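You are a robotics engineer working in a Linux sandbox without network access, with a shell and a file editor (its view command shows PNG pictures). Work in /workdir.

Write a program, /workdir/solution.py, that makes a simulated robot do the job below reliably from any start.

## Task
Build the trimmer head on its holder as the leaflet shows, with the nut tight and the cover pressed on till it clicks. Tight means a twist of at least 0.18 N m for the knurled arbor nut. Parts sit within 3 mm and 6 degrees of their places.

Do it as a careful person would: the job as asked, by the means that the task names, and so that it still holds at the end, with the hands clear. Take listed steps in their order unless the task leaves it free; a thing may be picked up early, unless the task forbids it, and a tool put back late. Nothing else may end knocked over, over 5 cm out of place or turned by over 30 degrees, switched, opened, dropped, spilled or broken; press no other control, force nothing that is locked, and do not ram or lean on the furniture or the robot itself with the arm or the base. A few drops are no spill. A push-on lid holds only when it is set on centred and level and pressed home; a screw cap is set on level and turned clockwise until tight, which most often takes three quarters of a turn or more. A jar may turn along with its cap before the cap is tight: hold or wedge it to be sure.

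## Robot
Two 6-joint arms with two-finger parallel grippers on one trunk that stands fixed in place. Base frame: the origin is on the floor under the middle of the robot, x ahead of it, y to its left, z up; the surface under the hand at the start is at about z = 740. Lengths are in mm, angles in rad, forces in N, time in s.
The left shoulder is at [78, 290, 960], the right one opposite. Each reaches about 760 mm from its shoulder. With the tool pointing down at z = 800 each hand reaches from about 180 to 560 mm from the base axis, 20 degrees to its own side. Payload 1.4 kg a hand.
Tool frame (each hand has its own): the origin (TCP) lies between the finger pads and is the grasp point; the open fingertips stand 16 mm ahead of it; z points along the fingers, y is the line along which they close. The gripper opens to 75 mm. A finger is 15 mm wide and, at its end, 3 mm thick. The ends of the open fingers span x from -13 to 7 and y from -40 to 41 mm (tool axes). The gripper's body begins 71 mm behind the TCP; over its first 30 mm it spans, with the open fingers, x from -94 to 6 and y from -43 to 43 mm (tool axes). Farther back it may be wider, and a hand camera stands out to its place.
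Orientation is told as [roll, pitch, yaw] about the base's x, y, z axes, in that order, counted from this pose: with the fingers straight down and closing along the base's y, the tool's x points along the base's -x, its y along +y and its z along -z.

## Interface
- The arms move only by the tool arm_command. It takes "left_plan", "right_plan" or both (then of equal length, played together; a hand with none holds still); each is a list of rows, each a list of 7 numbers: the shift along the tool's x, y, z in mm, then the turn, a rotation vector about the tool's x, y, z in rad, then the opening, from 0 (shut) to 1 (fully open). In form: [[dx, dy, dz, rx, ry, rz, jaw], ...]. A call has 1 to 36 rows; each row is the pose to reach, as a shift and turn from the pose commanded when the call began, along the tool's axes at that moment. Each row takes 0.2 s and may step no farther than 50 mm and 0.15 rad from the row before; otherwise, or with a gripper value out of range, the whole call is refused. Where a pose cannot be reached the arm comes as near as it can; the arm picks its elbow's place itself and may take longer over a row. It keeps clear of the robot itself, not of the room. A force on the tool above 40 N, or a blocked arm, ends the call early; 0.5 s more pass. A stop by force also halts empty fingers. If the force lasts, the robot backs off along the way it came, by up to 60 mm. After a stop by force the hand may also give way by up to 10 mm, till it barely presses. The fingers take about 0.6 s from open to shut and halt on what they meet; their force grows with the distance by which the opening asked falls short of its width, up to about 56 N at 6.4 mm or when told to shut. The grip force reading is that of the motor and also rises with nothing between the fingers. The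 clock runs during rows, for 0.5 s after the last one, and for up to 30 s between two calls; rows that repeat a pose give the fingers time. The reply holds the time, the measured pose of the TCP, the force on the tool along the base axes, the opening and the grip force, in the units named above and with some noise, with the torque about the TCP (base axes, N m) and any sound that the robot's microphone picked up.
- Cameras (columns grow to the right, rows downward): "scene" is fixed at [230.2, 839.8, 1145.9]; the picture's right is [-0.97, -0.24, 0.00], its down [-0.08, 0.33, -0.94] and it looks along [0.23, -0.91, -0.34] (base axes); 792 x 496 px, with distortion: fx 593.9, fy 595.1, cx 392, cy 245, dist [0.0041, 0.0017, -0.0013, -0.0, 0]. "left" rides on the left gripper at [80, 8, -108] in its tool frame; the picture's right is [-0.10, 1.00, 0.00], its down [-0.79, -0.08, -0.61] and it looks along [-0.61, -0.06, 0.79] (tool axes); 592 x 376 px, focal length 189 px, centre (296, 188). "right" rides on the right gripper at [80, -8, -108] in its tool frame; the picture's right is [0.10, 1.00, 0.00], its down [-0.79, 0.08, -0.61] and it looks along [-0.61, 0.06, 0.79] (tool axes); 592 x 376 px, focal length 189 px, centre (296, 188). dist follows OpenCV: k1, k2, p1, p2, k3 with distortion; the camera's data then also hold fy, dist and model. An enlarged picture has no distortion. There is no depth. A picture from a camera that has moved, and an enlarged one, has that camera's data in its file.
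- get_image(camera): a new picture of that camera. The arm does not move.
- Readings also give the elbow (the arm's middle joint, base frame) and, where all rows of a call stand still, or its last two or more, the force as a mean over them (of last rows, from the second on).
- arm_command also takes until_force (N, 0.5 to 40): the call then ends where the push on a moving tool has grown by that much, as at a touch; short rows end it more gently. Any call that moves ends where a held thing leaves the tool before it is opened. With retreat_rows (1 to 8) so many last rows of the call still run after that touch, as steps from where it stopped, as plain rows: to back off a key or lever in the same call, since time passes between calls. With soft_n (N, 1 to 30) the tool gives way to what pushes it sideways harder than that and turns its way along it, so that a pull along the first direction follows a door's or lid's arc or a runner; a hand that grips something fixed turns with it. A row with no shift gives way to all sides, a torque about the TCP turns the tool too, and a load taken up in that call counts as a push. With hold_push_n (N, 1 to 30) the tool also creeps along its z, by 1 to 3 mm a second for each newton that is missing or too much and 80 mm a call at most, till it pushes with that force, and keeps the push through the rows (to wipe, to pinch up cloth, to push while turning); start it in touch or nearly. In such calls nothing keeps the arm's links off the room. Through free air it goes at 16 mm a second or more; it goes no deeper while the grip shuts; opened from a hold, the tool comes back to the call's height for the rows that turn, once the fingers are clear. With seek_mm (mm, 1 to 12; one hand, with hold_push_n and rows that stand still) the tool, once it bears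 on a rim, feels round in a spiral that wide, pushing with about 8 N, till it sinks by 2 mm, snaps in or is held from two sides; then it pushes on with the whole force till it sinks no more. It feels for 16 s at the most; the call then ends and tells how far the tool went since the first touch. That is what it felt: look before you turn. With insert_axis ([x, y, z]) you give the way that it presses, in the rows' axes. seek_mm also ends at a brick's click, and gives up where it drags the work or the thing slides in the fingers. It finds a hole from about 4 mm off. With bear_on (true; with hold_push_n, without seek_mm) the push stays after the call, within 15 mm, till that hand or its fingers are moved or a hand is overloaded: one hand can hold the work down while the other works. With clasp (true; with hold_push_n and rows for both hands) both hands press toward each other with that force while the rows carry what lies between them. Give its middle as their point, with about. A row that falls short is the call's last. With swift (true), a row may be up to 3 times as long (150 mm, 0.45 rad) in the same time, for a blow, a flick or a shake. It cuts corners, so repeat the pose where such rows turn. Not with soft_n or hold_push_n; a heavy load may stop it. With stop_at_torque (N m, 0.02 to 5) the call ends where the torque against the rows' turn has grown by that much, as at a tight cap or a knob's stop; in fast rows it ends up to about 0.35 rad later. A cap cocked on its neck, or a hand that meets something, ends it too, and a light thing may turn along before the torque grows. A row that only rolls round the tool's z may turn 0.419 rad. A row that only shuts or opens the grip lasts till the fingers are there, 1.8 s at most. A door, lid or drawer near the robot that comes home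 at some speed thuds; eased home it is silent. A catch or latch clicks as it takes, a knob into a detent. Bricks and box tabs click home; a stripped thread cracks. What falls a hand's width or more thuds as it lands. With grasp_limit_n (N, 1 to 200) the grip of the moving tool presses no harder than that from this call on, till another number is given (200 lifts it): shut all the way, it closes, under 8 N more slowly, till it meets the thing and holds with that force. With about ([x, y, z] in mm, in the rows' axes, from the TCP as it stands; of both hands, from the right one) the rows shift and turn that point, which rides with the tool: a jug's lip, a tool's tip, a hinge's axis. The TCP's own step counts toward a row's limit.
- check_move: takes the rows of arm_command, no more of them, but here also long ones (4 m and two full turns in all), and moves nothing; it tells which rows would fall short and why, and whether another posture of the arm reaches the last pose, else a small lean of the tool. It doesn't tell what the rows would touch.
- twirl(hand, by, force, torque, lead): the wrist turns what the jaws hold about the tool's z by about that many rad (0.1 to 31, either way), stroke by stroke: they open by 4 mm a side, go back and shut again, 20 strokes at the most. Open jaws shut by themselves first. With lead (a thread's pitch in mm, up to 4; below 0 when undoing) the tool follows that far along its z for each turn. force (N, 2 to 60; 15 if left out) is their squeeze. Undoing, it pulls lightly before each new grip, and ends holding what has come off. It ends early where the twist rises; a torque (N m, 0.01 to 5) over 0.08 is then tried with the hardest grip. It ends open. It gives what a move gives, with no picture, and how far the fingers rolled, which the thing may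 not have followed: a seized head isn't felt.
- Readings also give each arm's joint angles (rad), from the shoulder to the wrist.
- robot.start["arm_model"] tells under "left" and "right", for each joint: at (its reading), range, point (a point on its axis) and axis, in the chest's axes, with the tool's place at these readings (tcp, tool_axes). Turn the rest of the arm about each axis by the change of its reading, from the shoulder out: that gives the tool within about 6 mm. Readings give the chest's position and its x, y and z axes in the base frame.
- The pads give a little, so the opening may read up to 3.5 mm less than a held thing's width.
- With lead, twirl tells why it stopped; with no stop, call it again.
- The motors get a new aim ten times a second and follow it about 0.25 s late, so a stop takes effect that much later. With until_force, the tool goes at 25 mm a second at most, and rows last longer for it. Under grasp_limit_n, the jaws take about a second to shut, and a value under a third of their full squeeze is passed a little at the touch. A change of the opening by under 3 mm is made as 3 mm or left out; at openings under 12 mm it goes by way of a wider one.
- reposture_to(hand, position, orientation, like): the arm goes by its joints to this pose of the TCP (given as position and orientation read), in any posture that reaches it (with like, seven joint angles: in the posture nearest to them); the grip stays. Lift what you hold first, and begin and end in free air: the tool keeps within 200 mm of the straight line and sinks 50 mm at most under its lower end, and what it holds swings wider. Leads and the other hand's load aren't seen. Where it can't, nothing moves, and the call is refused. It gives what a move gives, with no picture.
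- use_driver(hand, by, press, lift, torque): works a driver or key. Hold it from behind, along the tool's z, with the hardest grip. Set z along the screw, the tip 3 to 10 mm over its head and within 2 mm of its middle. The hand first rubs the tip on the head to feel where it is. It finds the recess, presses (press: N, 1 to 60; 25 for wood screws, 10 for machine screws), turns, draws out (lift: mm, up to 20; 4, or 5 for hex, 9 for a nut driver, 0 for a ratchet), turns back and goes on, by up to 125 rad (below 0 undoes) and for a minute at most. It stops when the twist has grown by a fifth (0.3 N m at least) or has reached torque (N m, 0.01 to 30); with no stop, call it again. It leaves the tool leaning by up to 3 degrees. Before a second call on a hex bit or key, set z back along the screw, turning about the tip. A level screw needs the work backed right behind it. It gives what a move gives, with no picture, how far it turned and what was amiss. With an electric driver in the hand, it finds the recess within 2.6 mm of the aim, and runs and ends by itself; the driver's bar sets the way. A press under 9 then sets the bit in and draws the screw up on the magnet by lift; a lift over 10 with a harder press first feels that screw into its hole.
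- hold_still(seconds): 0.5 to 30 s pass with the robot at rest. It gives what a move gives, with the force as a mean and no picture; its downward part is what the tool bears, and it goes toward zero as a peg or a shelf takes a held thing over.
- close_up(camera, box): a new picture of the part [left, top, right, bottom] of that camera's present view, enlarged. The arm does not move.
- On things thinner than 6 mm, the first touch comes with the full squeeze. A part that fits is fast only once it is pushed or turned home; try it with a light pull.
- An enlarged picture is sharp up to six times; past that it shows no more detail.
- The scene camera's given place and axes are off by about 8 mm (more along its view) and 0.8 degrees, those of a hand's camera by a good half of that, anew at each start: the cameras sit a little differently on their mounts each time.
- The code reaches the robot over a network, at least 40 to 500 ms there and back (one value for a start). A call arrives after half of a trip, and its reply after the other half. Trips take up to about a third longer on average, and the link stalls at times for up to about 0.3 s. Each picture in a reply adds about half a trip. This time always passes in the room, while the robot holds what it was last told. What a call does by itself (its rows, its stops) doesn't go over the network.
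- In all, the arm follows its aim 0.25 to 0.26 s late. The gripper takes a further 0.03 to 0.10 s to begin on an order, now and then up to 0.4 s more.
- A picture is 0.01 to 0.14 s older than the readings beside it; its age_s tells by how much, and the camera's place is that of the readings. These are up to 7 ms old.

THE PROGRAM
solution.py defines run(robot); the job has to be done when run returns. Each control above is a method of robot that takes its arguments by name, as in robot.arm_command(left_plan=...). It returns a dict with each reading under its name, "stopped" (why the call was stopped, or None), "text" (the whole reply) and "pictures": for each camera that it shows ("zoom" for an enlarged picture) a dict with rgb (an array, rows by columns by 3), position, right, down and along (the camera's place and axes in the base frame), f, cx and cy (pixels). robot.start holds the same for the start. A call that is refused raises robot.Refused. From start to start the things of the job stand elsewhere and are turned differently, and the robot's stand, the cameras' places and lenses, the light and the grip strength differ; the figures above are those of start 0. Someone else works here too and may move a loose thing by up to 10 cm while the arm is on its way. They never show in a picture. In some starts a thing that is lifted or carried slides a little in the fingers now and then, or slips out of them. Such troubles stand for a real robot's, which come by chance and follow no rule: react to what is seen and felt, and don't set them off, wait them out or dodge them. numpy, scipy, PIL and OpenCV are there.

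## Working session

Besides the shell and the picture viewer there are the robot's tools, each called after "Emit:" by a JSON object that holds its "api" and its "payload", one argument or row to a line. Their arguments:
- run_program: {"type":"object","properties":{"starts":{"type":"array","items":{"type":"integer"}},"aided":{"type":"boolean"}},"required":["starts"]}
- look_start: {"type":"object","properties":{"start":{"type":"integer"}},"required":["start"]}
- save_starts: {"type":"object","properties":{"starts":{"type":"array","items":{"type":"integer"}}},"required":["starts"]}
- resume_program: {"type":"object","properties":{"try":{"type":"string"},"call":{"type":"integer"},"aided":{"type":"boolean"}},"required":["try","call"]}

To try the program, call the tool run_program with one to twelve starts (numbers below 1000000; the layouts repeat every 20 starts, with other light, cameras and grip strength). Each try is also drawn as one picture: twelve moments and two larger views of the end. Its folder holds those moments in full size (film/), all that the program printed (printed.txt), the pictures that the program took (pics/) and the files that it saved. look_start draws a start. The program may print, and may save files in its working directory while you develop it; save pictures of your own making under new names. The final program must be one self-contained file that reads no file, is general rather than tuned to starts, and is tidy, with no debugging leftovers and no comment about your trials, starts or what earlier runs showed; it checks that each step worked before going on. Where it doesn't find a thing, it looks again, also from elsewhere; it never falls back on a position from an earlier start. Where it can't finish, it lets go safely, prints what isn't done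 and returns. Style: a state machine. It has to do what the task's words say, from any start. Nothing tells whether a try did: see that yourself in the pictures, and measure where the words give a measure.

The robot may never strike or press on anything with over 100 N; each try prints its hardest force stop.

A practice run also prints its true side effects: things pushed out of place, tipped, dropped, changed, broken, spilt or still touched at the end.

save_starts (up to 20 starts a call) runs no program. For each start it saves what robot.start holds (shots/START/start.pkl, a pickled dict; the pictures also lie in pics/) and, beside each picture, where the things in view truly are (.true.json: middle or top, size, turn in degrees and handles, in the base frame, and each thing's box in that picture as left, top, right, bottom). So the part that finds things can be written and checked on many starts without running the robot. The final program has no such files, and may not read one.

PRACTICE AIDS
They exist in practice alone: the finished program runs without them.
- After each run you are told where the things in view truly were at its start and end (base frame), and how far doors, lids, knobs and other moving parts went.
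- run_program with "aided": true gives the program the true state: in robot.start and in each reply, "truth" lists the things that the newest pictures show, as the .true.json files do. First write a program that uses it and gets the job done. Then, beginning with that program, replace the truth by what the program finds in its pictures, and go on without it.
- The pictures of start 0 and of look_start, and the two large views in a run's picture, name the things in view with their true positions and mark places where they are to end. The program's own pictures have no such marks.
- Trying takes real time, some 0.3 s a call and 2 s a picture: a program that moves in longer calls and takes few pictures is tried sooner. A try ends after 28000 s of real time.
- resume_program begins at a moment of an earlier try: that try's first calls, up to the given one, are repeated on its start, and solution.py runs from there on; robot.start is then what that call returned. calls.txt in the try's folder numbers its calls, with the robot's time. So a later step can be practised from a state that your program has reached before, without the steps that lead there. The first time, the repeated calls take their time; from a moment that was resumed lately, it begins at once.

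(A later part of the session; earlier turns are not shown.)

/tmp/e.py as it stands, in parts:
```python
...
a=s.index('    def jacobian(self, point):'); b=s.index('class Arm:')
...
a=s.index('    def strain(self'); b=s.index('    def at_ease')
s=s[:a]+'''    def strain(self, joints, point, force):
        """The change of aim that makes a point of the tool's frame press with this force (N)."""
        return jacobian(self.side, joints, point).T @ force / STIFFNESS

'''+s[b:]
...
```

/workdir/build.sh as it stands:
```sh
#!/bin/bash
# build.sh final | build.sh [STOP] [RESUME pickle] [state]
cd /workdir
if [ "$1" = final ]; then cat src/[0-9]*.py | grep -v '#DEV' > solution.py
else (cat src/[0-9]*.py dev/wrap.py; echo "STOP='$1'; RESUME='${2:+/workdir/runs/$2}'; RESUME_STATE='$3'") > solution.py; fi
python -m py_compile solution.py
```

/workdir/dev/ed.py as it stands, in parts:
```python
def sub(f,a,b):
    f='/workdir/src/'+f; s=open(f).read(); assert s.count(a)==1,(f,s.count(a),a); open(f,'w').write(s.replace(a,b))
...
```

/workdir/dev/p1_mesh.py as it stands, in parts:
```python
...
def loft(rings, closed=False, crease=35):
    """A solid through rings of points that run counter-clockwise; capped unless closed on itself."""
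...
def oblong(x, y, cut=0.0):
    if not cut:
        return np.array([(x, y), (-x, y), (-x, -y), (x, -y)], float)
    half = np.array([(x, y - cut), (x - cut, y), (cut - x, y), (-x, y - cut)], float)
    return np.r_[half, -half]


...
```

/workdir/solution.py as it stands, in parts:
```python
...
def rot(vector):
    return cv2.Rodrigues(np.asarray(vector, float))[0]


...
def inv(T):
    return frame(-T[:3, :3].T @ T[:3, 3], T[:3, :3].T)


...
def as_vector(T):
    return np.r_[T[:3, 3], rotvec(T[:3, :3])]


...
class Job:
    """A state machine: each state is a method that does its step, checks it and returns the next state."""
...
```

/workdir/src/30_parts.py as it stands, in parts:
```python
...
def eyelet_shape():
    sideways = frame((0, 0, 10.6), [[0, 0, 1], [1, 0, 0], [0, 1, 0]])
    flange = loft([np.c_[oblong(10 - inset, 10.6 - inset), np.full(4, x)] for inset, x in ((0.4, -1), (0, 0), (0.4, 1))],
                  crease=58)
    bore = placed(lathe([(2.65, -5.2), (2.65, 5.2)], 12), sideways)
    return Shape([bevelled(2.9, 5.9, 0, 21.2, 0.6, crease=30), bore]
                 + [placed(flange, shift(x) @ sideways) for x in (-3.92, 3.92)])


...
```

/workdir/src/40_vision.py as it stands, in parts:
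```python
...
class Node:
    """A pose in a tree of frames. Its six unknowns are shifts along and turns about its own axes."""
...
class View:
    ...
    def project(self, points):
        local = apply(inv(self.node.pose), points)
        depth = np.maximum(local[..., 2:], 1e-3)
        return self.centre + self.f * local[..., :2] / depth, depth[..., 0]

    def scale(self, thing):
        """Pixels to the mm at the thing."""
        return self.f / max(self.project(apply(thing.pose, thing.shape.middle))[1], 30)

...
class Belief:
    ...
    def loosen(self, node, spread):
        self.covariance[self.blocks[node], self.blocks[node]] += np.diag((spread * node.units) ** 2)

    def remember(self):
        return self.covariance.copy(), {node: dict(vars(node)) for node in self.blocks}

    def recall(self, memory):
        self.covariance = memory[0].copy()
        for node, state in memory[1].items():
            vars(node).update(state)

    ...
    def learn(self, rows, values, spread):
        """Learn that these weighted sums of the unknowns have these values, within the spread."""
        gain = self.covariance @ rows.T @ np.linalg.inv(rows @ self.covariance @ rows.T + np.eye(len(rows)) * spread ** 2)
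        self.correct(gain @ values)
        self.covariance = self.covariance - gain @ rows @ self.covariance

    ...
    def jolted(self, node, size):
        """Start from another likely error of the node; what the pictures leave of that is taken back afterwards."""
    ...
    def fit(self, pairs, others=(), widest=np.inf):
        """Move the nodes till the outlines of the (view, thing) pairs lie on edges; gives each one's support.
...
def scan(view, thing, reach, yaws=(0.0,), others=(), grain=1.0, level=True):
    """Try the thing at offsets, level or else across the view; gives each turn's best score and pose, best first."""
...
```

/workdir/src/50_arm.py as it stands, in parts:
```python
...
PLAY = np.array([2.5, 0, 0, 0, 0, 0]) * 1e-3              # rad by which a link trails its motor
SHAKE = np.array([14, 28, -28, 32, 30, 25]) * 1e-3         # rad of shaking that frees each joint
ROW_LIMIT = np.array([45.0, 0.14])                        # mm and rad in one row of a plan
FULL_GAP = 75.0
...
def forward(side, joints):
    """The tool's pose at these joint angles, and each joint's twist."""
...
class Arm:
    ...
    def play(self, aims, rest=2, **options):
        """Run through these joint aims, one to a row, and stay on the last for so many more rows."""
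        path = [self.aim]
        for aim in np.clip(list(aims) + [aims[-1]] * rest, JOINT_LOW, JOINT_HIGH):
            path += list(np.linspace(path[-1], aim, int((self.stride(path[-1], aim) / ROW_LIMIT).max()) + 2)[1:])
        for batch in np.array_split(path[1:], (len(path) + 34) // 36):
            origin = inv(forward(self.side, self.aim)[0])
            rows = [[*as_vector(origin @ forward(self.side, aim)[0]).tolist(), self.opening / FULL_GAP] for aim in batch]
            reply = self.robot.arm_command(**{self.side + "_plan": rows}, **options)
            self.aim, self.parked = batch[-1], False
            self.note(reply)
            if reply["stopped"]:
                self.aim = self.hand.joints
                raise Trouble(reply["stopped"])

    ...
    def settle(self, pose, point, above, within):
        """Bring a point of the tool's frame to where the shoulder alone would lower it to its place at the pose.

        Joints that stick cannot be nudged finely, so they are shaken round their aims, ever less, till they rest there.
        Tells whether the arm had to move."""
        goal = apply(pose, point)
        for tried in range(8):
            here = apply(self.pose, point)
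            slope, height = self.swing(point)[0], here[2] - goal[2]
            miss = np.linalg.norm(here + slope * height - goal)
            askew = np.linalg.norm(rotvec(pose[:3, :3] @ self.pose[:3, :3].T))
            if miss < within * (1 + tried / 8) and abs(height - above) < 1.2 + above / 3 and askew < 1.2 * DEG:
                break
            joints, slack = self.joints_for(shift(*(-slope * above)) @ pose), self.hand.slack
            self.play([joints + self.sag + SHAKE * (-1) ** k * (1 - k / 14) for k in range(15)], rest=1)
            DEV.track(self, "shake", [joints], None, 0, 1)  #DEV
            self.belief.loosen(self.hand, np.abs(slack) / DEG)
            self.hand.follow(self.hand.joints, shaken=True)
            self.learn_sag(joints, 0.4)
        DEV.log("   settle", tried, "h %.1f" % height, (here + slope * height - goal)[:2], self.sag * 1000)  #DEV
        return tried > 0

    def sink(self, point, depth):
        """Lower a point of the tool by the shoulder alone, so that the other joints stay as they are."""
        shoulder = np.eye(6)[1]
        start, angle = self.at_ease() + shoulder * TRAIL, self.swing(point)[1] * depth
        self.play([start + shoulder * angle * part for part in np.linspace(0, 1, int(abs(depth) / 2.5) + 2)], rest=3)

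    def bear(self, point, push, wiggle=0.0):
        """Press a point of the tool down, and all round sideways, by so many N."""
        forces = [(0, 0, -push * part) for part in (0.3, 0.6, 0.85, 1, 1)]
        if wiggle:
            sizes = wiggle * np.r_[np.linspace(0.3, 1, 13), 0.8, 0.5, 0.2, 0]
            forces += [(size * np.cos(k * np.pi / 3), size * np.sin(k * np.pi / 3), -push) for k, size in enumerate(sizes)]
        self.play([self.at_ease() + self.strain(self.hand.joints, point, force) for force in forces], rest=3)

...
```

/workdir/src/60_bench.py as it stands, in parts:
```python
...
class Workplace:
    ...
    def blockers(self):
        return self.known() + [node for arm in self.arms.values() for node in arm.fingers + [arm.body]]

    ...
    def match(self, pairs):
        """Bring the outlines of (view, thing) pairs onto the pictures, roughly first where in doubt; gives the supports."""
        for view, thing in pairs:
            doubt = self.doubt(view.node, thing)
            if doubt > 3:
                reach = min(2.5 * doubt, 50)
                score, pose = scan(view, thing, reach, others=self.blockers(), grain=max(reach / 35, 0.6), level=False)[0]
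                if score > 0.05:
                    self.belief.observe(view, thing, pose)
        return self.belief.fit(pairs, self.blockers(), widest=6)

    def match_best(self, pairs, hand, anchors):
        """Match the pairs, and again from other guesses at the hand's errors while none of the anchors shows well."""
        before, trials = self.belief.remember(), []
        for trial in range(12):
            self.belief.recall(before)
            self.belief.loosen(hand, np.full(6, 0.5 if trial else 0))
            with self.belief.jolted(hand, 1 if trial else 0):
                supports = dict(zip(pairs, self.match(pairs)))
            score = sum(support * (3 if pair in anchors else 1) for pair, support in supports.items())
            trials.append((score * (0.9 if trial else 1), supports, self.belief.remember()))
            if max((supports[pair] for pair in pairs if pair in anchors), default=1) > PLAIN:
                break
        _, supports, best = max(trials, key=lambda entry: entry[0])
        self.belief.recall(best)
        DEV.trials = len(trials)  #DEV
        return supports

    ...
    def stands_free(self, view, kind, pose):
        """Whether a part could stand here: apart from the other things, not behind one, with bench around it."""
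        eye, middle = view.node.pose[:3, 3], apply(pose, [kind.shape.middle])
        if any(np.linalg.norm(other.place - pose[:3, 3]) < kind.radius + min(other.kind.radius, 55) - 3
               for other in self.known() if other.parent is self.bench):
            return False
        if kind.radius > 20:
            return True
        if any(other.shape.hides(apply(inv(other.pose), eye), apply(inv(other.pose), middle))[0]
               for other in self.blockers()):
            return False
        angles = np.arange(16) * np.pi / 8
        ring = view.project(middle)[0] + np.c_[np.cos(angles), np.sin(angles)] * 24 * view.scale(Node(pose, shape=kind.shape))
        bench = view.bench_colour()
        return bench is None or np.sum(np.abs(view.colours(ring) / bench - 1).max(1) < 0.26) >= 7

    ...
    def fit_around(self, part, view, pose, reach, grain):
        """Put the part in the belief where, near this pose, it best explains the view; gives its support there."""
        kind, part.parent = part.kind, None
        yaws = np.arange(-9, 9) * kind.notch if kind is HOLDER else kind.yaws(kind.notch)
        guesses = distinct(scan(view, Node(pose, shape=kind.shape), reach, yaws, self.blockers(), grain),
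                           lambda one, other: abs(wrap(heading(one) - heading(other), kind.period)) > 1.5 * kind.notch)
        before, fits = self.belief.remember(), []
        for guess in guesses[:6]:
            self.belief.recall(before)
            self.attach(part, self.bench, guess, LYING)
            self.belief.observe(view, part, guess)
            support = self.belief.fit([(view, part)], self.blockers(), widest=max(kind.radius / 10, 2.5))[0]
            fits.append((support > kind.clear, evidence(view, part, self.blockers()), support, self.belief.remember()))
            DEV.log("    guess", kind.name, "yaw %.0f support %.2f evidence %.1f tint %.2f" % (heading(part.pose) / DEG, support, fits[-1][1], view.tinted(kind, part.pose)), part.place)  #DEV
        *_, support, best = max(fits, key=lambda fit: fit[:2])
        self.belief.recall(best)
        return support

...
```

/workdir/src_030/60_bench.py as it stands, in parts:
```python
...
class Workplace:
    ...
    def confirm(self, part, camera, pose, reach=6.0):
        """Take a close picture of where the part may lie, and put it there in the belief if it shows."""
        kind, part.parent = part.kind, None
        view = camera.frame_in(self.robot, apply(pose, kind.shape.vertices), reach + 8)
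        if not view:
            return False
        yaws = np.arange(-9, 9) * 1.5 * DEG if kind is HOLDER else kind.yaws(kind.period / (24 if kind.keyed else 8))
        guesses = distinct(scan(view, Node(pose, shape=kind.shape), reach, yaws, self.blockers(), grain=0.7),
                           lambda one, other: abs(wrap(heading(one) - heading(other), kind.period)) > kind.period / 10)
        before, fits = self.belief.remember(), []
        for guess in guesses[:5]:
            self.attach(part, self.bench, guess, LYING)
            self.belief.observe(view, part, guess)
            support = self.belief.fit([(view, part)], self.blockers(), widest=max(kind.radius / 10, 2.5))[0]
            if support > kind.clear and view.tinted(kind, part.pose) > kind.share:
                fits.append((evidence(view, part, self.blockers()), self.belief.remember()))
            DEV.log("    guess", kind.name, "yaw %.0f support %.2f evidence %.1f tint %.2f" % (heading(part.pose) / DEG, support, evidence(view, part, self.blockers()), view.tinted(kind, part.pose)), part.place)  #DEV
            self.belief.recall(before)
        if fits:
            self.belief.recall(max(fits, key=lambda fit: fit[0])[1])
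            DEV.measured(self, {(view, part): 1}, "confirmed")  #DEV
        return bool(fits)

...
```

```bash
cd /workdir && sed -n 1,330p src/70_job.py
```

```text
# ---------------------------------------------------------------- the job

HOVER = 50.0          # height over a grip from which the part is looked at
SPARE = 22.0          # how much wider than a part the fingers open for it
SKEW = 20 * DEG       # most by which the closing fingers are trusted to turn an eyelet
NUT_LEAN = 37 * DEG
PITCH = 1.5
TIGHT = 0.25          # N m: the 0.18 that is asked and a margin
PATIENCE = 8          # setbacks with one part before the job is given up
OVERVIEWS = (((500, 170), -10), ((440, 260), 5), ((560, 300), 0), ((420, 60), -35))


@dataclass
class Grasp:
    arm: Arm
    yaw: float          # of the hand as it takes the part
    lean: float
    aside: float        # where the pinch is along the closing line, from the part's axis
    skew: float         # by how much the fingers are turned against the part's faces
    seat_yaw: float     # of the hand as it puts the part in

    @property
    def square(self):
        """Whether the part can be fitted from this grasp, and not just moved."""
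        return abs(self.skew) < SKEW

    def opening(self, kind):
        return min(kind.grip_width + SPARE + 5 * min(abs(self.skew), 1), FULL_GAP)

    def pose(self, kind, foot, yaw):
        return leaning(foot + rot((0, 0, yaw)) @ (0, self.aside, kind.grip_height), yaw, self.lean)

    def resembles(self, other):
        return bool(other) and (other.arm, other.aside) == (self.arm, self.aside) and abs(other.yaw - self.yaw) < 15 * DEG


class Job:
    """A state machine: each state is a method that does its step, checks it and returns the next state."""

    def __init__(self, robot):
        self.robot, self.world = robot, Workplace(robot)
        self.todo = list(self.world.parts)
        self.calibrated = False
        self.begin_part()

    def begin_part(self):
        self.grasp = None       # how the part at hand is taken
        self.origin = None      # the hand's pose that took it off the bench
        self.lost_over_seat = False
        self.fastened = False   # whether the nut was felt tight, or the cover heard to click
        self.tried = []         # grasps that came to nothing
        self.setbacks = self.landings = 0

    @property
    def part(self):
        return self.todo[0]

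    @property
    def arm(self):
        return self.grasp.arm

    def fitted(self, kind):
        return [part for part in self.world.parts if part.kind is kind and part not in self.todo]

    # ------------------------------------------------------------ getting about

    def travel(self, arm, goal, carrying=None):
        """Take the hand to the goal, as high over the things as it takes."""
        for other in self.world.arms.values():
            if other is not arm and not other.parked:
                self.park(other)
        self.cross(arm, goal, carrying)

    def park(self, arm):
        self.cross(arm, arm.park_pose())
        arm.park_by_joints()

    def park_both(self):
        for arm in self.world.arms.values():
            if not arm.parked:
                self.park(arm)

    def cross(self, arm, goal, carrying=None):
        balls, obstacles = hand_spheres(max(arm.gap, arm.opening)), self.world.obstacles()
        if carrying:
            rim = apply(carrying.local, carrying.shape.vertices[::3])
            balls = np.r_[balls, np.c_[rim, np.zeros(len(rim))]]

        def raised(pose, level):
            pose = shift(z=max(level - pose[2, 3], 0)) @ pose
            inward = SHOULDER[:2] * (1, SIDE[arm.side]) - pose[:2, 3]
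            steps = (shift(*(inward * part)) @ pose for part in np.arange(0, 0.5, 0.01))
            return next((step for step in steps if arm.leeway(step) > 0.08), pose)

        for level in np.arange(BENCH_Z + 90, BENCH_Z + 260, 10):
            ends = [raised(pose, level) for pose in (arm.pose, goal)]
            path = np.linspace(*(inverse(arm.side, pose) for pose in ends), 30)[1:-1]
            if min(clearance(forward(arm.side, joints)[0], balls, obstacles) for joints in path) > 20:
                break
        if ends[0][2, 3] > arm.pose[2, 3] + 3:
            arm.go(ends[0], 20, straight=True, rest=0)
        if ends[1][2, 3] > goal[2, 3] + 3:
            arm.go(ends[1], rest=1)
            arm.go(goal, 15, straight=True)
        else:
            arm.go(goal)

    # ------------------------------------------------------------ planning a grasp

    def seat_of(self, part):
        """The pose in which the part is home."""
        holder = self.world.holder.pose
        if part.kind in (CUP, HOUSING, NUT, SPRING):
            return holder @ shift(z=part.kind.seat) @ turn(z=np.pi / 2)
        housing = self.fitted(HOUSING)[0]
        level = upright((*housing.place[:2], holder[2, 3] + part.kind.seat), heading(housing.pose))
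        if part.kind is not EYELET:
            return level
        slots = sorted((level @ shift(x) for x in (45, -45)), key=lambda slot: slot[1, 3])
        taken = [eyelet.place for eyelet in self.fitted(EYELET)]
        return next(slot for slot in slots if all(np.linalg.norm(slot[:3, 3] - place) > 30 for place in taken))

    def plan(self, part, like=None):
        """The grasp that is easiest on the arm and keeps farthest from the other things; rather one like the given."""
        kind, seat = part.kind, self.seat_of(part)
        obstacles = self.world.obstacles(without=part)

        def effort(arm, pose, lift):
            leeway = min(arm.leeway(pose), arm.leeway(shift(z=lift) @ pose))
            joints = inverse(arm.side, pose)
            return (np.inf if leeway < 0.1 else 0.3 / leeway) + (joints[4] - np.pi / 2) ** 2 + 0.4 * joints[5] ** 2

        def crowding(pose, gap):
            room = clearance(pose, hand_spheres(gap), obstacles)
            return np.inf if room < 1 else 16 / room

        options = []
        yaws = np.arange(-120, 121, 6) * DEG
        for arm, lean, aside in product(self.world.arms.values(), np.arange(22, 50, 3) * DEG,
                                        {kind.grip_aside, -kind.grip_aside}):
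            grasp = Grasp(arm, 0, lean, aside, 0, 0)

            def placing(yaw):
                return effort(arm, grasp.pose(kind, seat[:3, 3], yaw), kind.entry - kind.seat + 25)

            if not kind.keyed:
                best = min(yaws, key=placing)
                ways = [(yaw, 0, best) for yaw in yaws]
            else:
                across = heading(part.pose) + np.pi / 2
                skews = np.arange(-90, 90, 6) * DEG if kind is EYELET else [0]
                angles = [0] if kind is EYELET else np.arange(42, 139, 6) * DEG
                ways = [(wrap(across + angle + half + skew), skew, wrap(heading(seat) + np.pi / 2 + angle, np.pi))
                        for angle in angles for half in (0, np.pi) for skew in skews]
            for yaw, skew, seat_yaw in ways:
                pose = grasp.pose(kind, part.place, yaw)
                cost = 0.5 * effort(arm, pose, HOVER)
                if cost < np.inf:
                    option = Grasp(arm, yaw, lean, aside, skew, seat_yaw)
                    cost += crowding(pose, option.opening(kind)) + 2 * lean ** 2
                    cost += placing(seat_yaw) + 4 * abs(skew) if option.square else 6 + 3 * abs(np.sin(2 * skew))
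                    cost += 0.3 * sum(map(option.resembles, self.tried)) - 1.5 * option.resembles(like)
                    options.append((cost, option))
        cost, grasp = min(options, key=lambda option: option[0], default=(np.inf, None))
        if cost == np.inf:
            raise Trouble(f"no hand can get at the {kind.name}")
        DEV.log("plan", kind.name, grasp.arm.side, np.round([cost, grasp.yaw / DEG, grasp.lean / DEG, grasp.aside, grasp.skew / DEG, grasp.seat_yaw / DEG], 1))  #DEV
        return grasp

    def grip_pose(self):
        return self.grasp.pose(self.part.kind, self.part.place, self.grasp.yaw)

    def hover(self, gap):
        """Go over the part with the fingers this far apart."""
        self.arm.opening = min(gap, FULL_GAP)
        self.travel(self.arm, shift(z=HOVER) @ self.grip_pose())

    def hand_pose_for(self, height):
        """The hand's pose that has the held part over its seat, with its foot at this height on the holder."""
        part = self.part
        seat = self.seat_of(part)
        yaw = self.grasp.seat_yaw + heading(leaning((0, 0, 0), 0, self.grasp.lean) @ part.local)
        if part.kind.keyed:
            yaw += wrap(heading(seat) - yaw, np.pi)
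        return upright(seat[:3, 3] + UP * (height - part.kind.seat), yaw) @ inv(part.local)

    # ------------------------------------------------------------ how the part at hand stands

    def height(self):
        """How high the part's foot is on the holder."""
        return self.part.place[2] - self.world.holder.place[2]

    def miss(self):
        """How far the part's foot is from being over its seat."""
        return np.linalg.norm((self.part.place - self.seat_of(self.part)[:3, 3])[:2])

    def is_entered(self):
        return self.height() < self.part.kind.entry - 2

    def is_upright_over_seat(self):
        part = self.part
        twist = wrap(heading(part.pose) - heading(self.seat_of(part)), np.pi) * part.kind.keyed
        return self.miss() < 2.5 and tilt(part.pose) < 5 * DEG and abs(twist) < 5 * DEG

    def is_home(self):
        return self.is_upright_over_seat() and abs(self.height() - self.part.kind.seat) < 2

    def is_gripped(self):
        width = self.part.kind.grip_width
        widest = width if self.grasp.square else 2 * self.part.kind.radius
        return self.arm.opening == 0 and max(width / 2, width - 4) < self.arm.gap < widest + 4

    def sight(self, marks):
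        """Measure the part along with these things; tells whether it shows, if need be some way from where it was."""
        world, part = self.world, self.part
        for spread, least in (((0.3, 0.3, 0.3, 0.5, 0.5, 0.5), 1.25), ((4, 4, 4, 6, 6, 6), 0.9)):
            world.belief.loosen(part, np.array(spread))
            anchored, shown = world.look(self.arm, marks, part)
            if anchored > HOLDER.clear and shown > least * part.kind.clear:
                return True
        return False

    def watch(self):
        """Measure the part against the holder."""
        if not self.sight([self.world.holder] + self.fitted(HOUSING)):
            raise Trouble(f"the {self.part.kind.name} is not where it should be")
        DEV.log("watch h %.1f" % self.height(), (self.part.place - self.seat_of(self.part)[:3, 3])[:2], "tilt %.1f" % (tilt(self.part.pose) / DEG), self.arm.force)  #DEV

    def seek(self, part):
        """Look for a thing with the hands' cameras, from one place after another."""
        world = self.world
        for arm, ((x, y), yaw) in product(world.arms.values(), OVERVIEWS):
            if not part.parent:
                sign, arm.opening = SIDE[arm.side], FULL_GAP
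                self.travel(arm, leaning((x, y * sign, BENCH_Z + 160), yaw * sign * DEG, 25 * DEG))
                world.search([part], arm.camera, bench_spots(arm.pose[:3, 3], 230))
        if not part.parent:
            part.refuted.clear()
            raise Trouble(f"the {part.kind.name} is nowhere to be seen")

    # ------------------------------------------------------------ states: getting ready

    def survey(self):
        world = self.world
        for arm in world.arms.values():
            arm.park_by_joints()
        world.search(world.parts + [world.holder], world.scene, bench_spots())
        self.seek(world.holder)
        return self.calibrate

    def calibrate(self):
        """Each hand looks at its fingers and at the holder from two sides, which shows its true pose."""
        world, holder = self.world, self.world.holder
        for side in ("right", "left"):
            arm, sign = world.arms[side], SIDE[side]
            for (x, y, z), yaw, lean, gap in (((-45, 45, 150), -35, 28, FULL_GAP), ((-20, 10, 125), 5, 38, 20)):
                arm.opening = gap
                self.travel(arm, leaning(holder.place + (x, y * sign, z), yaw * sign * DEG, lean * DEG))
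                world.sight_fingers(arm)
                if world.look(arm, [holder], fingers=True)[0] < 1.25 * HOLDER.clear:
                    holder.lose(holder.place)
                    arm.doubt_readings()
                    raise Trouble(f"the {side} hand does not see the holder")
        self.calibrated = True
        return self.find

    # ------------------------------------------------------------ states: fetching a part

    def find(self):
        world, part = self.world, self.part
        if not part.parent and self.lost_over_seat and self.shows_on_seat():
            return self.check
        if not part.parent:
            self.park_both()
            world.search(self.todo, world.scene, bench_spots())
        self.seek(part)
        return self.approach

    def shows_on_seat(self):
        """Whether a part that has left the hand lies at its seat."""
        world, part, seat = self.world, self.part, self.seat_of(self.part)
        self.arm.opening = FULL_GAP
        self.travel(self.arm, shift(z=HOVER + 10) @ self.grasp.pose(part.kind, seat[:3, 3], self.grasp.seat_yaw))
        for height in (part.kind.seat, (part.kind.seat + part.kind.entry) / 2, part.kind.entry):
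            world.attach(part, world.holder, shift(z=height - part.kind.seat) @ seat, (2, 2, 3, 3, 3, 3))
            if self.sight([world.holder] + self.fitted(HOUSING)):
                return True
        part.parent = None
        return False

    def approach(self):
        """Come down over the part in two stages, measuring it anew at each."""
        world, part, kind = self.world, self.part, self.part.kind
        self.grasp = self.plan(part)
        self.hover(self.grasp.opening(kind))
        expected = part.pose
        if not world.confirm(part, self.arm.camera, expected, np.clip(2.5 * world.doubt(self.arm.camera, part), 14, 30)):
            part.lose(expected[:3, 3])
            raise Trouble(f"the {kind.name} is not where it was seen")
        world.look(self.arm, [], part, fingers=True)
        before, self.grasp = self.grasp, self.plan(part, like=self.grasp)
        if not self.grasp.resembles(before):
            self.hover(self.grasp.opening(kind))
        self.arm.opening = self.grasp.opening(kind)
        self.arm.go(shift(z=kind.height - kind.grip_height + 16) @ self.grip_pose(), 12, straight=True)
        world.belief.loosen(part, np.array((1, 1, 0, 0, 0, 3)))
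        if world.look(self.arm, [], part, fingers=True)[1] < 0.9 * kind.clear:
            part.parent = None
            raise Trouble(f"the {kind.name} is gone from under the hand")
        self.origin, self.lost_over_seat = self.grip_pose(), False
        return self.take

    def take(self):
        world, arm, part, kind = self.world, self.arm, self.part, self.part.kind
        goal = self.grip_pose()
        arm.go(shift(z=4) @ goal, 6, straight=True)
        arm.settle(goal, PINCH, 0, 1.2)
        DEV.log("grip error", DEV.error(arm.pose, goal, PINCH), arm.force)  #DEV
        arm.set_gap(0, grasp_limit_n=kind.squeeze if self.grasp.square else 5)
        arm.play([arm.aim], rest=3)
        DEV.log("gap", arm.gap, arm.force)  #DEV
        held = inv(arm.pose) @ upright(part.place, heading(part.pose) + self.grasp.skew * self.grasp.square)
        held[1, 3] = (inv(goal) @ part.pose)[1, 3]
        world.attach(part, arm.hand, arm.pose @ held, (1.5, 1.5, 1.5, 2, 2, 2))
        arm.empty_sag, arm.clicked, self.landings = arm.sag, False, 0
        if not self.is_gripped():
            raise Trouble(f"the fingers have not got the {kind.name}")
        arm.rise(25)
        if not self.grasp.square:
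            return self.move_aside
```

```bash
cd /workdir && sed -n 331,600p src/70_job.py; cat dev/wrap.py; cat dev/summ.py
```

```text
        expected = part.pose  #DEV
        if not self.sight([]):
            raise Trouble(f"the {kind.name} has not come along")
        DEV.log("in hand", DEV.error(part.pose, expected), arm.gap)  #DEV
        return self.carry

    def move_aside(self):
        """Set a part that could only be taken askew down where a hand has room to take it squarely."""
        arm, start = self.arm, apply(self.origin, PINCH) * (1, 1, 0) + UP * BENCH_Z
        obstacles = self.world.obstacles()

        def awkwardness(spot):
            room = np.min(np.linalg.norm(obstacles[:, :2] - spot[:2], axis=1) - obstacles[:, 2])
            reachable = arm.leeway(frame(spot - start) @ self.origin) > 0.25
            return np.hypot(spot[0] - 470, spot[1] - 200 * SIDE[arm.side]) + 10 * max(60 - room, 0) + 1000 * (not reachable)

        self.origin = frame(min(bench_spots(), key=awkwardness) - start) @ self.origin
        self.put_back()
        if not self.is_gripped():
            self.part.parent = None
            raise Trouble(f"the {self.part.kind.name} has left the hand")
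        arm.set_gap(arm.gap + 16)
        self.setbacks += 1
        return self.approach

    def carry(self):
        kind = self.part.kind
        self.travel(self.arm, self.hand_pose_for(kind.entry + kind.hover + 16), self.part)
        for housing in self.fitted(HOUSING):
            self.world.belief.loosen(housing, np.array((0.7, 0.7, 0.2, 0.3, 0.3, 2)))
        self.watch()
        return self.align

    # ------------------------------------------------------------ states: fitting a part

    def align(self):
        arm, part, kind = self.arm, self.part, self.part.kind
        arm.go(self.hand_pose_for(kind.entry + kind.hover + 2), 6, straight=True)
        for looked in range(4):
            moved = arm.settle(self.hand_pose_for(kind.entry), part.local[:3, 3], kind.hover, kind.play * (1 + looked / 6))
            if looked and not moved:
                break
            self.watch()
        return self.insert

    def insert(self):
        """Lower the part into what guides it, and work it loose where it catches."""
        arm, kind, foot = self.arm, self.part.kind, self.part.local[:3, 3]
        arm.sink(foot, self.height() - kind.entry + 6)
        DEV.log("sunk h %.1f" % self.height(), "%.1f" % self.miss(), arm.force)  #DEV
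        if not self.is_entered():
            arm.bear(foot, 3, wiggle=2)
            DEV.log("wiggled h %.1f" % self.height(), "%.1f" % self.miss(), arm.force)  #DEV
        while self.is_entered() and self.height() > kind.seat + 1:
            before = self.height()
            arm.go(self.hand_pose_for(max(before - 8, kind.seat)), 3, straight=True, push=1, point=foot)
            DEV.log("lower h %.1f" % self.height(), "%.1f" % self.miss(), arm.force)  #DEV
            if self.height() > before - 1.5:
                arm.bear(foot, 3, wiggle=2)
                DEV.log("wiggled h %.1f" % self.height(), "%.1f" % self.miss(), arm.force)  #DEV
                if self.height() > before - 1.5:
                    break
        self.watch()
        if not (self.is_entered() and self.is_upright_over_seat()):
            return self.lift_off
        return self.start_thread if kind is NUT else self.press

    def lift_off(self):
        self.landings += 1
        if self.landings > 5:
            raise Trouble(f"the {self.part.kind.name} does not go in")
        self.arm.rise(max(self.part.kind.entry - self.height(), 0) + 10, 5)
        self.watch()
        return self.align

    def press(self):
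        """Push ever harder till the part is home and, if it is the cover, has clicked."""
        arm, part = self.arm, self.part
        pushes = [8, 14, 20, 26, 32] if part.kind is COVER else [6, 12, 18, 24]
        while not (self.is_home() and (arm.clicked or part.kind is not COVER)):
            if not pushes or not self.is_upright_over_seat():
                return self.lift_off
            arm.bear(part.local[:3, 3], pushes.pop(0), wiggle=0 if self.is_home() else 2)
            DEV.log("pressed h %.1f" % self.height(), "%.1f" % self.miss(), arm.force, arm.clicked)  #DEV
            arm.relax()
            self.watch()
        self.fastened = True
        return self.release

    def release(self):
        world, arm, part = self.world, self.arm, self.part
        world.attach(part, world.holder, part.pose, (1, 1, 2, 1.5, 1.5, 2))
        arm.set_gap(part.kind.grip_width + 10)
        arm.sag = arm.empty_sag
        arm.rise(part.kind.entry - part.kind.seat + 25)
        self.watch()
        return self.check

    def check(self):
        """With the hand off it, the part has to be home."""
        if not (self.is_home() and (self.fastened or self.part.kind not in (NUT, COVER))):
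            self.count_setback(f"the {self.part.kind.name} is not home")
            return self.retake
        self.todo.pop(0)
        self.begin_part()
        return self.find if self.todo else self.finish

    def retake(self):
        """Come down again over a part that lies on the holder."""
        part = self.part
        self.grasp = replace(self.grasp, yaw=self.grasp.seat_yaw, skew=0)
        self.hover(part.kind.grip_width + 14)
        self.watch()
        if part.kind is NUT and self.is_entered() and self.is_upright_over_seat():
            self.arm.go(self.nut_pose(self.grasp.yaw), 6, straight=True)
            return self.screw
        return self.take

    # ------------------------------------------------------------ states: the nut

    def nut_pose(self, yaw):
        return leaning(self.part.place + UP * (NUT.grip_height - 1), yaw, NUT_LEAN)

    def stroke_ends(self):
        """The hand's yaws between which it can turn the nut clockwise."""
        yaws = [yaw for yaw in np.arange(-120, 121, 3) * DEG if self.arm.leeway(self.nut_pose(yaw)) > 0.33]
        if len(yaws) < 10:
            raise Trouble("the hand has no room to turn the nut")
        return yaws[-1], yaws[0]

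    def wind(self, end, step=0.11, push=0.0):
        """Turn the hand about the nut's axis to this yaw; gives the twist against it."""
        arm = self.arm
        yaws = np.linspace(self.grasp.yaw, end, int(abs(end - self.grasp.yaw) / step) + 2)[1:]
        self.grasp.yaw = end
        arm.follow([arm.joints_for(self.nut_pose(yaw)) for yaw in yaws], push, rest=2)
        DEV.log("  wind", DEV.error(arm.pose, self.nut_pose(end), PINCH), arm.force, arm.torque[2], arm.gap)  #DEV
        return arm.torque[2]

    def wind_back(self, end):
        """Let go of the nut and turn the open hand back to this yaw."""
        arm = self.arm
        arm.set_gap(NUT.grip_width + 14)
        self.wind(end)
        arm.learn_sag(arm.joints_for(self.nut_pose(end)), 0.2)
        if np.linalg.norm(apply(arm.pose, PINCH) - apply(self.nut_pose(end), PINCH)) > 3:
            arm.settle(self.nut_pose(end), PINCH, 0, 2)

    def start_thread(self):
        world, nut = self.world, self.part
        place = self.seat_of(nut)[:3, 3] + UP * (self.height() - NUT.seat)
        world.attach(nut, world.holder, upright(place), (0.5, 0.5, 2, 1, 1, 1))
        self.grasp.yaw, self.arm.sag = self.grasp.seat_yaw, self.arm.empty_sag
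        self.wind(self.stroke_ends()[1], push=2)
        return self.screw

    def screw(self):
        """Run the nut down some strokes, and see that it follows."""
        arm, nut = self.arm, self.part
        high, low = self.stroke_ends()
        drop = PITCH * (high - low) / (2 * np.pi)
        before = np.inf
        while True:
            self.wind_back(high)
            self.world.belief.loosen(nut, np.array((0, 0, 1.5, 0, 0, 0)))
            self.watch()
            stalled, before = self.height() > before - drop, self.height()
            if before < NUT.seat + (2 if stalled else 0.6):
                return self.tighten
            if stalled:
                self.count_setback("the nut does not take the thread")
                return self.take
            for stroke in range(int(np.clip((before - NUT.seat) / drop, 1, 5))):
                if stroke:
                    self.wind_back(high)
                arm.set_gap(0, grasp_limit_n=NUT.squeeze)
                self.wind(low, push=1)
                nut.nudge(np.r_[0, 0, -drop, 0, 0, 0])

    def tighten(self):
        """Turn on in small steps till the twist, less what the empty hand reads there, is well over what is asked."""
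        arm = self.arm
        high, low = self.stroke_ends()
        yaws = np.arange(high, low, -10 * DEG)[1:]
        idle = [self.wind(yaw, 0.05) for yaw in yaws]
        for _ in range(8):
            self.wind_back(high)
            for squeeze in (NUT.squeeze, 38):
                arm.set_gap(0, grasp_limit_n=squeeze)
            firm = 0
            for yaw, friction in zip(yaws, idle):
                firm += self.wind(yaw, 0.05, push=1) > max(friction, np.median(idle)) + TIGHT
                if firm == 2:
                    self.fastened = True
                    return self.release
        raise Trouble("the nut does not get tight")

    # ------------------------------------------------------------ states: mishaps and the end

    def count_setback(self, reason):
        print("setback:", reason)
        DEV.log("SETBACK", reason)  #DEV
        self.setbacks += 1

    def put_back(self):
        """Set the held part down on the bench where it was taken."""
        arm, part = self.arm, self.part
        lowest = apply(self.origin @ part.local, part.shape.vertices)[:, 2].min()
        pose = shift(z=self.world.bench.pose[2, 3] - lowest) @ self.origin
        self.travel(arm, shift(z=15) @ pose, part)
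        arm.go(pose, 4, straight=True, push=1)
        self.world.attach(part, self.world.bench, upright(part.place, heading(part.pose)), LYING)

    def let_go(self):
        """Leave the part safely and get the hand clear."""
        arm, part = self.arm, self.part
        if part.parent is arm.hand and self.is_gripped():
            self.sight([])
            self.put_back()
        elif part.parent is arm.hand:
            self.lost_over_seat, part.parent = self.miss() < 70, None
        arm.set_gap(max(arm.gap, part.kind.grip_width + 14))
        arm.sag = arm.empty_sag
        self.park(arm)

    def recover(self):
        if not self.calibrated:
            self.park_both()
            return self.survey
        if self.grasp:
            self.tried.append(replace(self.grasp))
            self.let_go()
        return self.retake if self.part.parent is self.world.holder else self.find

    def give_up(self):
        print("not done:", ", ".join(part.kind.name for part in self.todo))
        if self.grasp:
            self.let_go()
        self.park_both()

    def finish(self):
        self.park_both()
        print("the trimmer head is built")

    def run(self, state=None):
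        state = state or self.survey
        while state:
            DEV.enter(self, state)  #DEV
            try:
                state = state()
            except (Trouble, self.robot.Refused, ValueError) as trouble:
                DEV.log(traceback.format_exc() if isinstance(trouble, ValueError) else "")  #DEV
                self.count_setback(trouble)
                state = None if state in (self.give_up, self.finish) else self.recover
            if state and self.setbacks > PATIENCE:
                state = self.give_up


def run(robot):
    Job(robot).run()


import pickle, sys, types, os, traceback, time
np.set_printoptions(precision=2, suppress=True, linewidth=200)
class Spy:
    def __init__(s, robot): s.r = robot; s.start = robot.start; s.Refused = robot.Refused; s.n = 0
    def __getattr__(s, name):
        def call(**k):
            r = getattr(s.r, name)(**k); s.n += 1; DEV.calls = s.n
            if 'clock' in r: DEV.clock = r['clock']
            extra = [l for l in r['text'].splitlines() if not l.startswith(('left', 'right', 'chest', 'clock', 'stops so far'))] if name != 'close_up' else []
            if extra: DEV.log('  reply:', extra)
            return r
        return call
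View.__getstate__ = lambda s: {k: v for k, v in vars(s).items() if k not in ('rgb', 'tones', 'levels')}
class Stop(BaseException): pass
class DEV:
    trials = 0; calls = 0; clock = 0; k = 0; f = None
    @staticmethod
    def log(*a):
        if DEV.f is None: DEV.f = open('log.txt', 'w')
        print('[%d %.0fs]' % (DEV.calls, DEV.clock), *a, file=DEV.f, flush=True)
    rec = []; state = ''; before = None
    @staticmethod
    def track(arm, what, path, ways, push, rest):
        DEV.rec.append(dict(side=arm.side, what=what, path=np.array(path), ways=ways, push=push, rest=rest, aim=arm.aim, q=arm.hand.joints, before=DEV.before, sag=arm.sag, state=DEV.state, opening=arm.opening, force=arm.force, call=DEV.calls))
    @staticmethod
    def error(T, goal, point=(0, 0, 0)):
        return np.r_[apply(T, point) - apply(goal, point), rotvec(T[:3, :3] @ goal[:3, :3].T) / DEG].round(1)
    @staticmethod
    def measured(world, supports, note=''):
        views = list(dict.fromkeys(v for v, t in supports)); out = []; ims = []
        for v in views:
            im = v.rgb.copy()
            mine = [(t, s) for (w, t), s in supports.items() if w is v]
            for k, (t, s) in enumerate(mine):
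                for u, w in np.round(v.project(apply(t.pose, v.outline(t, world.blockers())[0]))[0]).astype(int): im[w:w + 2, u:u + 2] = [(0, 255, 0), (255, 0, 0), (0, 255, 255), (255, 255, 0)][k % 4]
            if v.node.name != 'scene': im = im[::-1, ::-1]
            ims.append(cv2.resize(im, (592, 376), interpolation=cv2.INTER_AREA))
            out.append(v.node.name[0] + ':' + ','.join('%s %d' % (t.kind.name.split()[-1][:4] if hasattr(t, 'kind') else 'f', s * 100) for t, s in mine))
        DEV.k += 1
        if ims: cv2.imwrite('v%03d.jpg' % DEV.k, np.hstack(ims)[..., ::-1])
        DEV.log('  v%03d' % DEV.k, note, ' | '.join(out))
    @staticmethod
    def enter(job, state):
        name = state.__name__ + ':' + (job.part.kind.name.split()[-1] if job.todo else '')
        DEV.log('==', name); DEV.state = name
        class P(pickle.Pickler):
            def persistent_id(s, o):
                if isinstance(o, Spy): return 'robot'
                if isinstance(o, (Shape, Kind)): return shared()[id(o)]
                if isinstance(o, (type, types.FunctionType)) and globals().get(o.__name__) is o: return o.__name__
        P(open('s%03d.pkl' % DEV.calls, 'wb')).dump((job, state.__name__, DEV.calls, DEV.k))
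        if name == STOP: raise Stop
def shared():
    d = {}
    for n, o in list(globals().items()):
        if isinstance(o, (Shape, Kind)): d[id(o)] = n
        if isinstance(o, Kind): d[id(o.shape)] = n + '.shape'
    return d
def load(path, robot):
    class U(pickle.Unpickler):
        def persistent_load(s, n): return robot if n == 'robot' else eval(n)
    return U(open(path, 'rb')).load()
def run(robot):
    spy = Spy(robot); t0 = time.process_time()
    try:
        if RESUME:
            job, name, spy.n, DEV.k = load(RESUME, spy); DEV.calls = spy.n
            job.run(getattr(job, RESUME_STATE or name))
        else:
            job = Job(spy); job.run()
    except Stop: pass
    except Exception: DEV.log(traceback.format_exc()); print('CRASH', traceback.format_exc()[-300:])
    pickle.dump(DEV.rec, open('track.pkl', 'wb'))
    DEV.log('cpu %.0f' % (time.process_time() - t0), [(p.kind.name.split()[-1], p.place.round(1).tolist(), round(heading(p.pose) / DEG)) for p in job.world.known()])
import sys,re,glob,numpy as np
for d in sorted(glob.glob('/workdir/runs/%s_*'%sys.argv[1]),key=lambda d:int(d.split('start')[-1])):
    L=open(d+'/log.txt').read().splitlines(); parts=[]; state=''; winds=[]; tq=[]; last=None
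    for l in L:
        m=re.match(r'\[(\d+) (\d+)s\] (.*)',l)
        if not m: continue
        t,x=int(m[2]),m[3]
        if x.startswith('=='):
            prev=state; state,name=x[3:].split(':')
            if not parts or (prev=='check' and state in('find','finish')) or prev=='calibrate': parts.append(dict(name=name[:4] if parts else 'cal',t=t,ev=''))
            parts[-1]['ev']+={'lift_off':'L','recover':'R','retake':'T'}.get(state,'')
        elif x.startswith('wiggled'): parts[-1]['ev']+='w'
        elif x.startswith('pressed'): parts[-1]['ev']+='p'
        elif x.startswith('watch') and state=='release': parts[-1]['ev']+='@'+x.split()[2]
        elif x.strip().startswith('wind'):
            v=[float(k) for k in re.findall(r'-?\d+\.\d*',x)]; winds.append(v[:3])
            if state=='tighten' and v[-1]<35: tq.append(v[-2])
    print(d.split('/')[-1][4:],' '.join('%s(%d)%s'%(p['name'],q['t']-p['t'],p['ev']) for p,q in zip(parts,parts[1:]+[dict(t=t)]) if p['name']))
    if winds: print('    wind',np.min(winds,0),np.max(winds,0),'tq',tq[-5:])
    for l in L:
        if 'SETBACK' in l or 'Error' in l: print('    ',l[:130])
```

```bash
cd /workdir && cat > src/00_doc.py <<'EOF'
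"""Builds the trimmer head on its holder: guard cup, housing, nut, two eyelets, spring, spool and cover.

The outlines of the parts are fitted to the pictures of the scene's and the hands' cameras. One Kalman filter keeps
the places of the parts along with the errors of the cameras and of the arms' joints, so that a held part is steered
against the holder as both are seen. The job itself is the state machine in class Job.
"""

EOF
./build.sh final; python -m pyflakes solution.py 2>&1 | head; awk 'length>120{print FILENAME": "FNR": "length}' solution.py; grep -n -i 'dev\b\|trial\|start[0-9]' solution.py | head -20; ls dev; nproc; free -g
```

```text
python3.13: No module named pyflakes
solution.py: 242: 121
solution.py: 536: 122
solution.py: 838: 121
solution.py: 876: 121
solution.py: 911: 123
solution.py: 992: 124
solution.py: 997: 122
solution.py: 1085: 126
solution.py: 1211: 122
solution.py: 1472: 121
solution.py: 1516: 124
solution.py: 1541: 123
1004:        before, trials = self.belief.remember(), []
1005:        for trial in range(12):
1007:            self.belief.loosen(hand, np.full(6, 0.5 if trial else 0))
1008:            with self.belief.jolted(hand, 1 if trial else 0):
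1011:            trials.append((score * (0.9 if trial else 1), supports, self.belief.remember()))
1014:        _, supports, best = max(trials, key=lambda entry: entry[0])
base.py
cams.pkl
ed.py
exp1.py
exp10.py
exp11.py
exp2.py
exp3.py
exp4.py
exp5.py
exp6.py
exp7.py
exp8.py
exp9.py
finger.pkl
fit1.pkl
kin.py
kin0.py
lib.py
lib2.py
p0_geom.py
p1_mesh.py
p2_view.py
plot.py
replay.py
scenecams.pkl
shapefit.py
shapes_par.py
summ.py
survey.py
t1.py
t10.py
t11.py
t12.py
t13.py
t14.py
t15.py
t16.py
t17.py
t18.py
t19.py
t2.py
t20.py
t21.py
t22.py
t23.py
t24.py
t25.py
t26.py
t27.py
t28.py
t29.py
t3.py
t30.py
t31.py
t32.py
t33.py
t34.py
t35.py
t36.py
t37.py
t38.py
t39.py
t4.py
t40.py
t41.py
t5.py
t6.py
t7.py
t8.py
t9.py
wrap.py
2
               total        used        free      shared  buff/cache   available
Mem:               3           0           3           0           0           3
Swap:              0           0           0
```

View /workdir/start0/pics/000_scene.png

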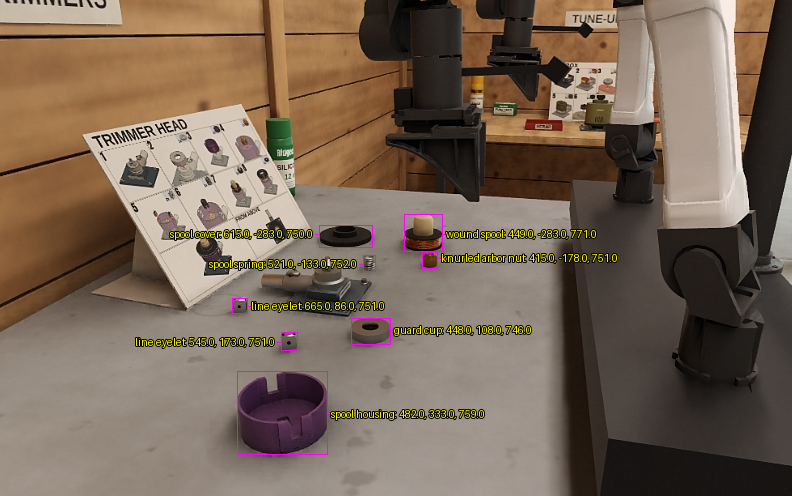

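```bash
cd /workdir && cat dev/ed.py && PYTHONPATH=dev python - <<'EOF'
from ed import *
sub('30_parts', """    flange = loft([np.c_[oblong(10 - inset, 10.6 - inset), np.full(4, x)] for inset, x in ((0.4, -1), (0, 0), (0.4, 1))],
                  crease=58)
""", """    levels = ((0.4, -1), (0, 0), (0.4, 1))
    flange = loft([np.c_[oblong(10 - inset, 10.6 - inset), np.full(4, x)] for inset, x in levels], crease=58)
""")
EOF
```

```text
def sub(f,a,b):
    f='/workdir/src/'+f; s=open(f).read(); assert s.count(a)==1,(f,s.count(a),a); open(f,'w').write(s.replace(a,b))
def between(f,a,b,new):
    f='/workdir/src/'+f; s=open(f).read(); i=s.index(a); j=s.index(b,i) if b else len(s); open(f,'w').write(s[:i]+new+s[j:])Traceback (most recent call last):
  File "<stdin>", line 2, in <module>
  File "/workdir/dev/ed.py", line 2, in sub
    f='/workdir/src/'+f; s=open(f).read(); assert s.count(a)==1,(f,s.count(a),a); open(f,'w').write(s.replace(a,b))
                           ~~~~^^^
FileNotFoundError: [Errno 2] No such file or directory: '/workdir/src/30_parts'
```

```bash
cd /workdir && cp -r src src_032 && PYTHONPATH=dev python - <<'EOF'
from ed import *
sub('30_parts.py', """    flange = loft([np.c_[oblong(10 - inset, 10.6 - inset), np.full(4, x)] for inset, x in ((0.4, -1), (0, 0), (0.4, 1))],
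                  crease=58)
""", """    levels = ((0.4, -1), (0, 0), (0.4, 1))
    flange = loft([np.c_[oblong(10 - inset, 10.6 - inset), np.full(4, x)] for inset, x in levels], crease=58)
""")
sub('40_vision.py', """        gain = self.covariance @ rows.T @ np.linalg.inv(rows @ self.covariance @ rows.T + np.eye(len(rows)) * spread ** 2)
""", """        expected = rows @ self.covariance @ rows.T + np.eye(len(rows)) * spread ** 2
        gain = self.covariance @ rows.T @ np.linalg.inv(expected)
""")
sub('50_arm.py', """            origin = inv(forward(self.side, self.aim)[0])
            rows = [[*as_vector(origin @ forward(self.side, aim)[0]).tolist(), self.opening / FULL_GAP] for aim in batch]
""", """            origin, jaw = inv(forward(self.side, self.aim)[0]), self.opening / FULL_GAP
            rows = [[*as_vector(origin @ forward(self.side, aim)[0]).tolist(), jaw] for aim in batch]
""")
sub('50_arm.py', """        Joints that stick cannot be nudged finely, so they are shaken round their aims, ever less, till they rest there.
        Tells whether the arm had to move.""", """        Joints that stick cannot be nudged finely, so they are shaken round their aims, ever less, till they rest
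        there. Tells whether the arm had to move.""")
sub('50_arm.py', """        self.play([start + shoulder * angle * part for part in np.linspace(0, 1, int(abs(depth) / 2.5) + 2)], rest=3)
""", """        self.play(np.linspace(start, start + shoulder * angle, int(abs(depth) / 2.5) + 2), rest=3)
""")
sub('50_arm.py', """            sizes = wiggle * np.r_[np.linspace(0.3, 1, 13), 0.8, 0.5, 0.2, 0]
            forces += [(size * np.cos(k * np.pi / 3), size * np.sin(k * np.pi / 3), -push) for k, size in enumerate(sizes)]
""", """            sizes = wiggle * np.r_[np.linspace(0.3, 1, 13), 0.8, 0.5, 0.2, 0]
            forces += [rot((0, 0, k * np.pi / 3)) @ (size, 0, -push) for k, size in enumerate(sizes)]
""")
sub('60_bench.py', '''        """Bring the outlines of (view, thing) pairs onto the pictures, roughly first where in doubt; gives the supports."""''',
 '''        """Fit the outlines of (view, thing) pairs, roughly first where in doubt; gives their supports."""''')
sub('60_bench.py', """                score, pose = scan(view, thing, reach, others=self.blockers(), grain=max(reach / 35, 0.6), level=False)[0]
""", """                grain = max(reach / 35, 0.6)
                score, pose = scan(view, thing, reach, others=self.blockers(), grain=grain, level=False)[0]
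""")
sub('60_bench.py', """        angles = np.arange(16) * np.pi / 8
        ring = view.project(middle)[0] + np.c_[np.cos(angles), np.sin(angles)] * 24 * view.scale(Node(pose, shape=kind.shape))
""", """        angles, radius = np.arange(16) * np.pi / 8, 24 * view.scale(Node(pose, shape=kind.shape))
        ring = view.project(middle)[0] + np.c_[np.cos(angles), np.sin(angles)] * radius
""")
sub('60_bench.py', """        before, trials = self.belief.remember(), []
        for trial in range(12):
            self.belief.recall(before)
            self.belief.loosen(hand, np.full(6, 0.5 if trial else 0))
            with self.belief.jolted(hand, 1 if trial else 0):
""", """        before, fits = self.belief.remember(), []
        for guess in range(12):
            self.belief.recall(before)
            self.belief.loosen(hand, np.full(6, 0.5 if guess else 0))
            with self.belief.jolted(hand, 1 if guess else 0):
""")
sub('60_bench.py', "trials.append((score * (0.9 if trial else 1)", "fits.append((score * (0.9 if guess else 1)")
sub('60_bench.py', "max(trials, key=lambda entry: entry[0])", "max(fits, key=lambda fit: fit[0])")
sub('60_bench.py', "DEV.trials = len(trials)", "DEV.trials = len(fits)")
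sub('50_arm.py', "SHAKE = np.array([14, 28, -28, 32, 30, 25]) * 1e-3         # rad", "SHAKE = np.array([14, 28, -28, 32, 30, 25]) * 1e-3        # rad")
EOF
./build.sh final; awk 'length>120{print FNR": "$0}' solution.py
cat > dev/unused.py <<'EOF'
import ast,collections,re
src=open('/workdir/solution.py').read(); t=ast.parse(src)
names=set()
for n in ast.walk(t):
    if isinstance(n,(ast.FunctionDef,ast.ClassDef)): names.add(n.name)
    if isinstance(n,ast.Name) and isinstance(n.ctx,ast.Store): names.add(n.id)
    if isinstance(n,ast.Attribute) and isinstance(n.ctx,ast.Store): names.add(n.attr)
    if isinstance(n,ast.alias): names.add(n.asname or n.name)
    if isinstance(n,ast.arg): names.add(n.arg)
c=collections.Counter(re.findall(r'\w+',src))
print([n for n in names if c[n]<2])
for f in ast.walk(t):
    if isinstance(f,ast.FunctionDef):
        st={n.id for n in ast.walk(f) if isinstance(n,ast.Name) and isinstance(n.ctx,ast.Store)}|{a.arg for a in f.args.args}
        ld={n.id for n in ast.walk(f) if isinstance(n,ast.Name) and isinstance(n.ctx,ast.Load)}
        if st-ld-{'_'}: print(f.name,st-ld-{'_'})
EOF
python dev/unused.py
```

```text
877:         """How a point of the tool moves for each mm that the shoulder lets it sink, and the shoulder's turn for that."""
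1213:         return bool(other) and (other.arm, other.aside) == (self.arm, self.aside) and abs(other.yaw - self.yaw) < 15 * DEG
1474:         if not world.confirm(part, self.arm.camera, expected, np.clip(2.5 * world.doubt(self.arm.camera, part), 14, 30)):
1518:             return np.hypot(spot[0] - 470, spot[1] - 200 * SIDE[arm.side]) + 10 * max(60 - room, 0) + 1000 * (not reachable)
1543:             moved = arm.settle(self.hand_pose_for(kind.entry), part.local[:3, 3], kind.hover, kind.play * (1 + looked / 6))
[]
is_warm {'green'}
```

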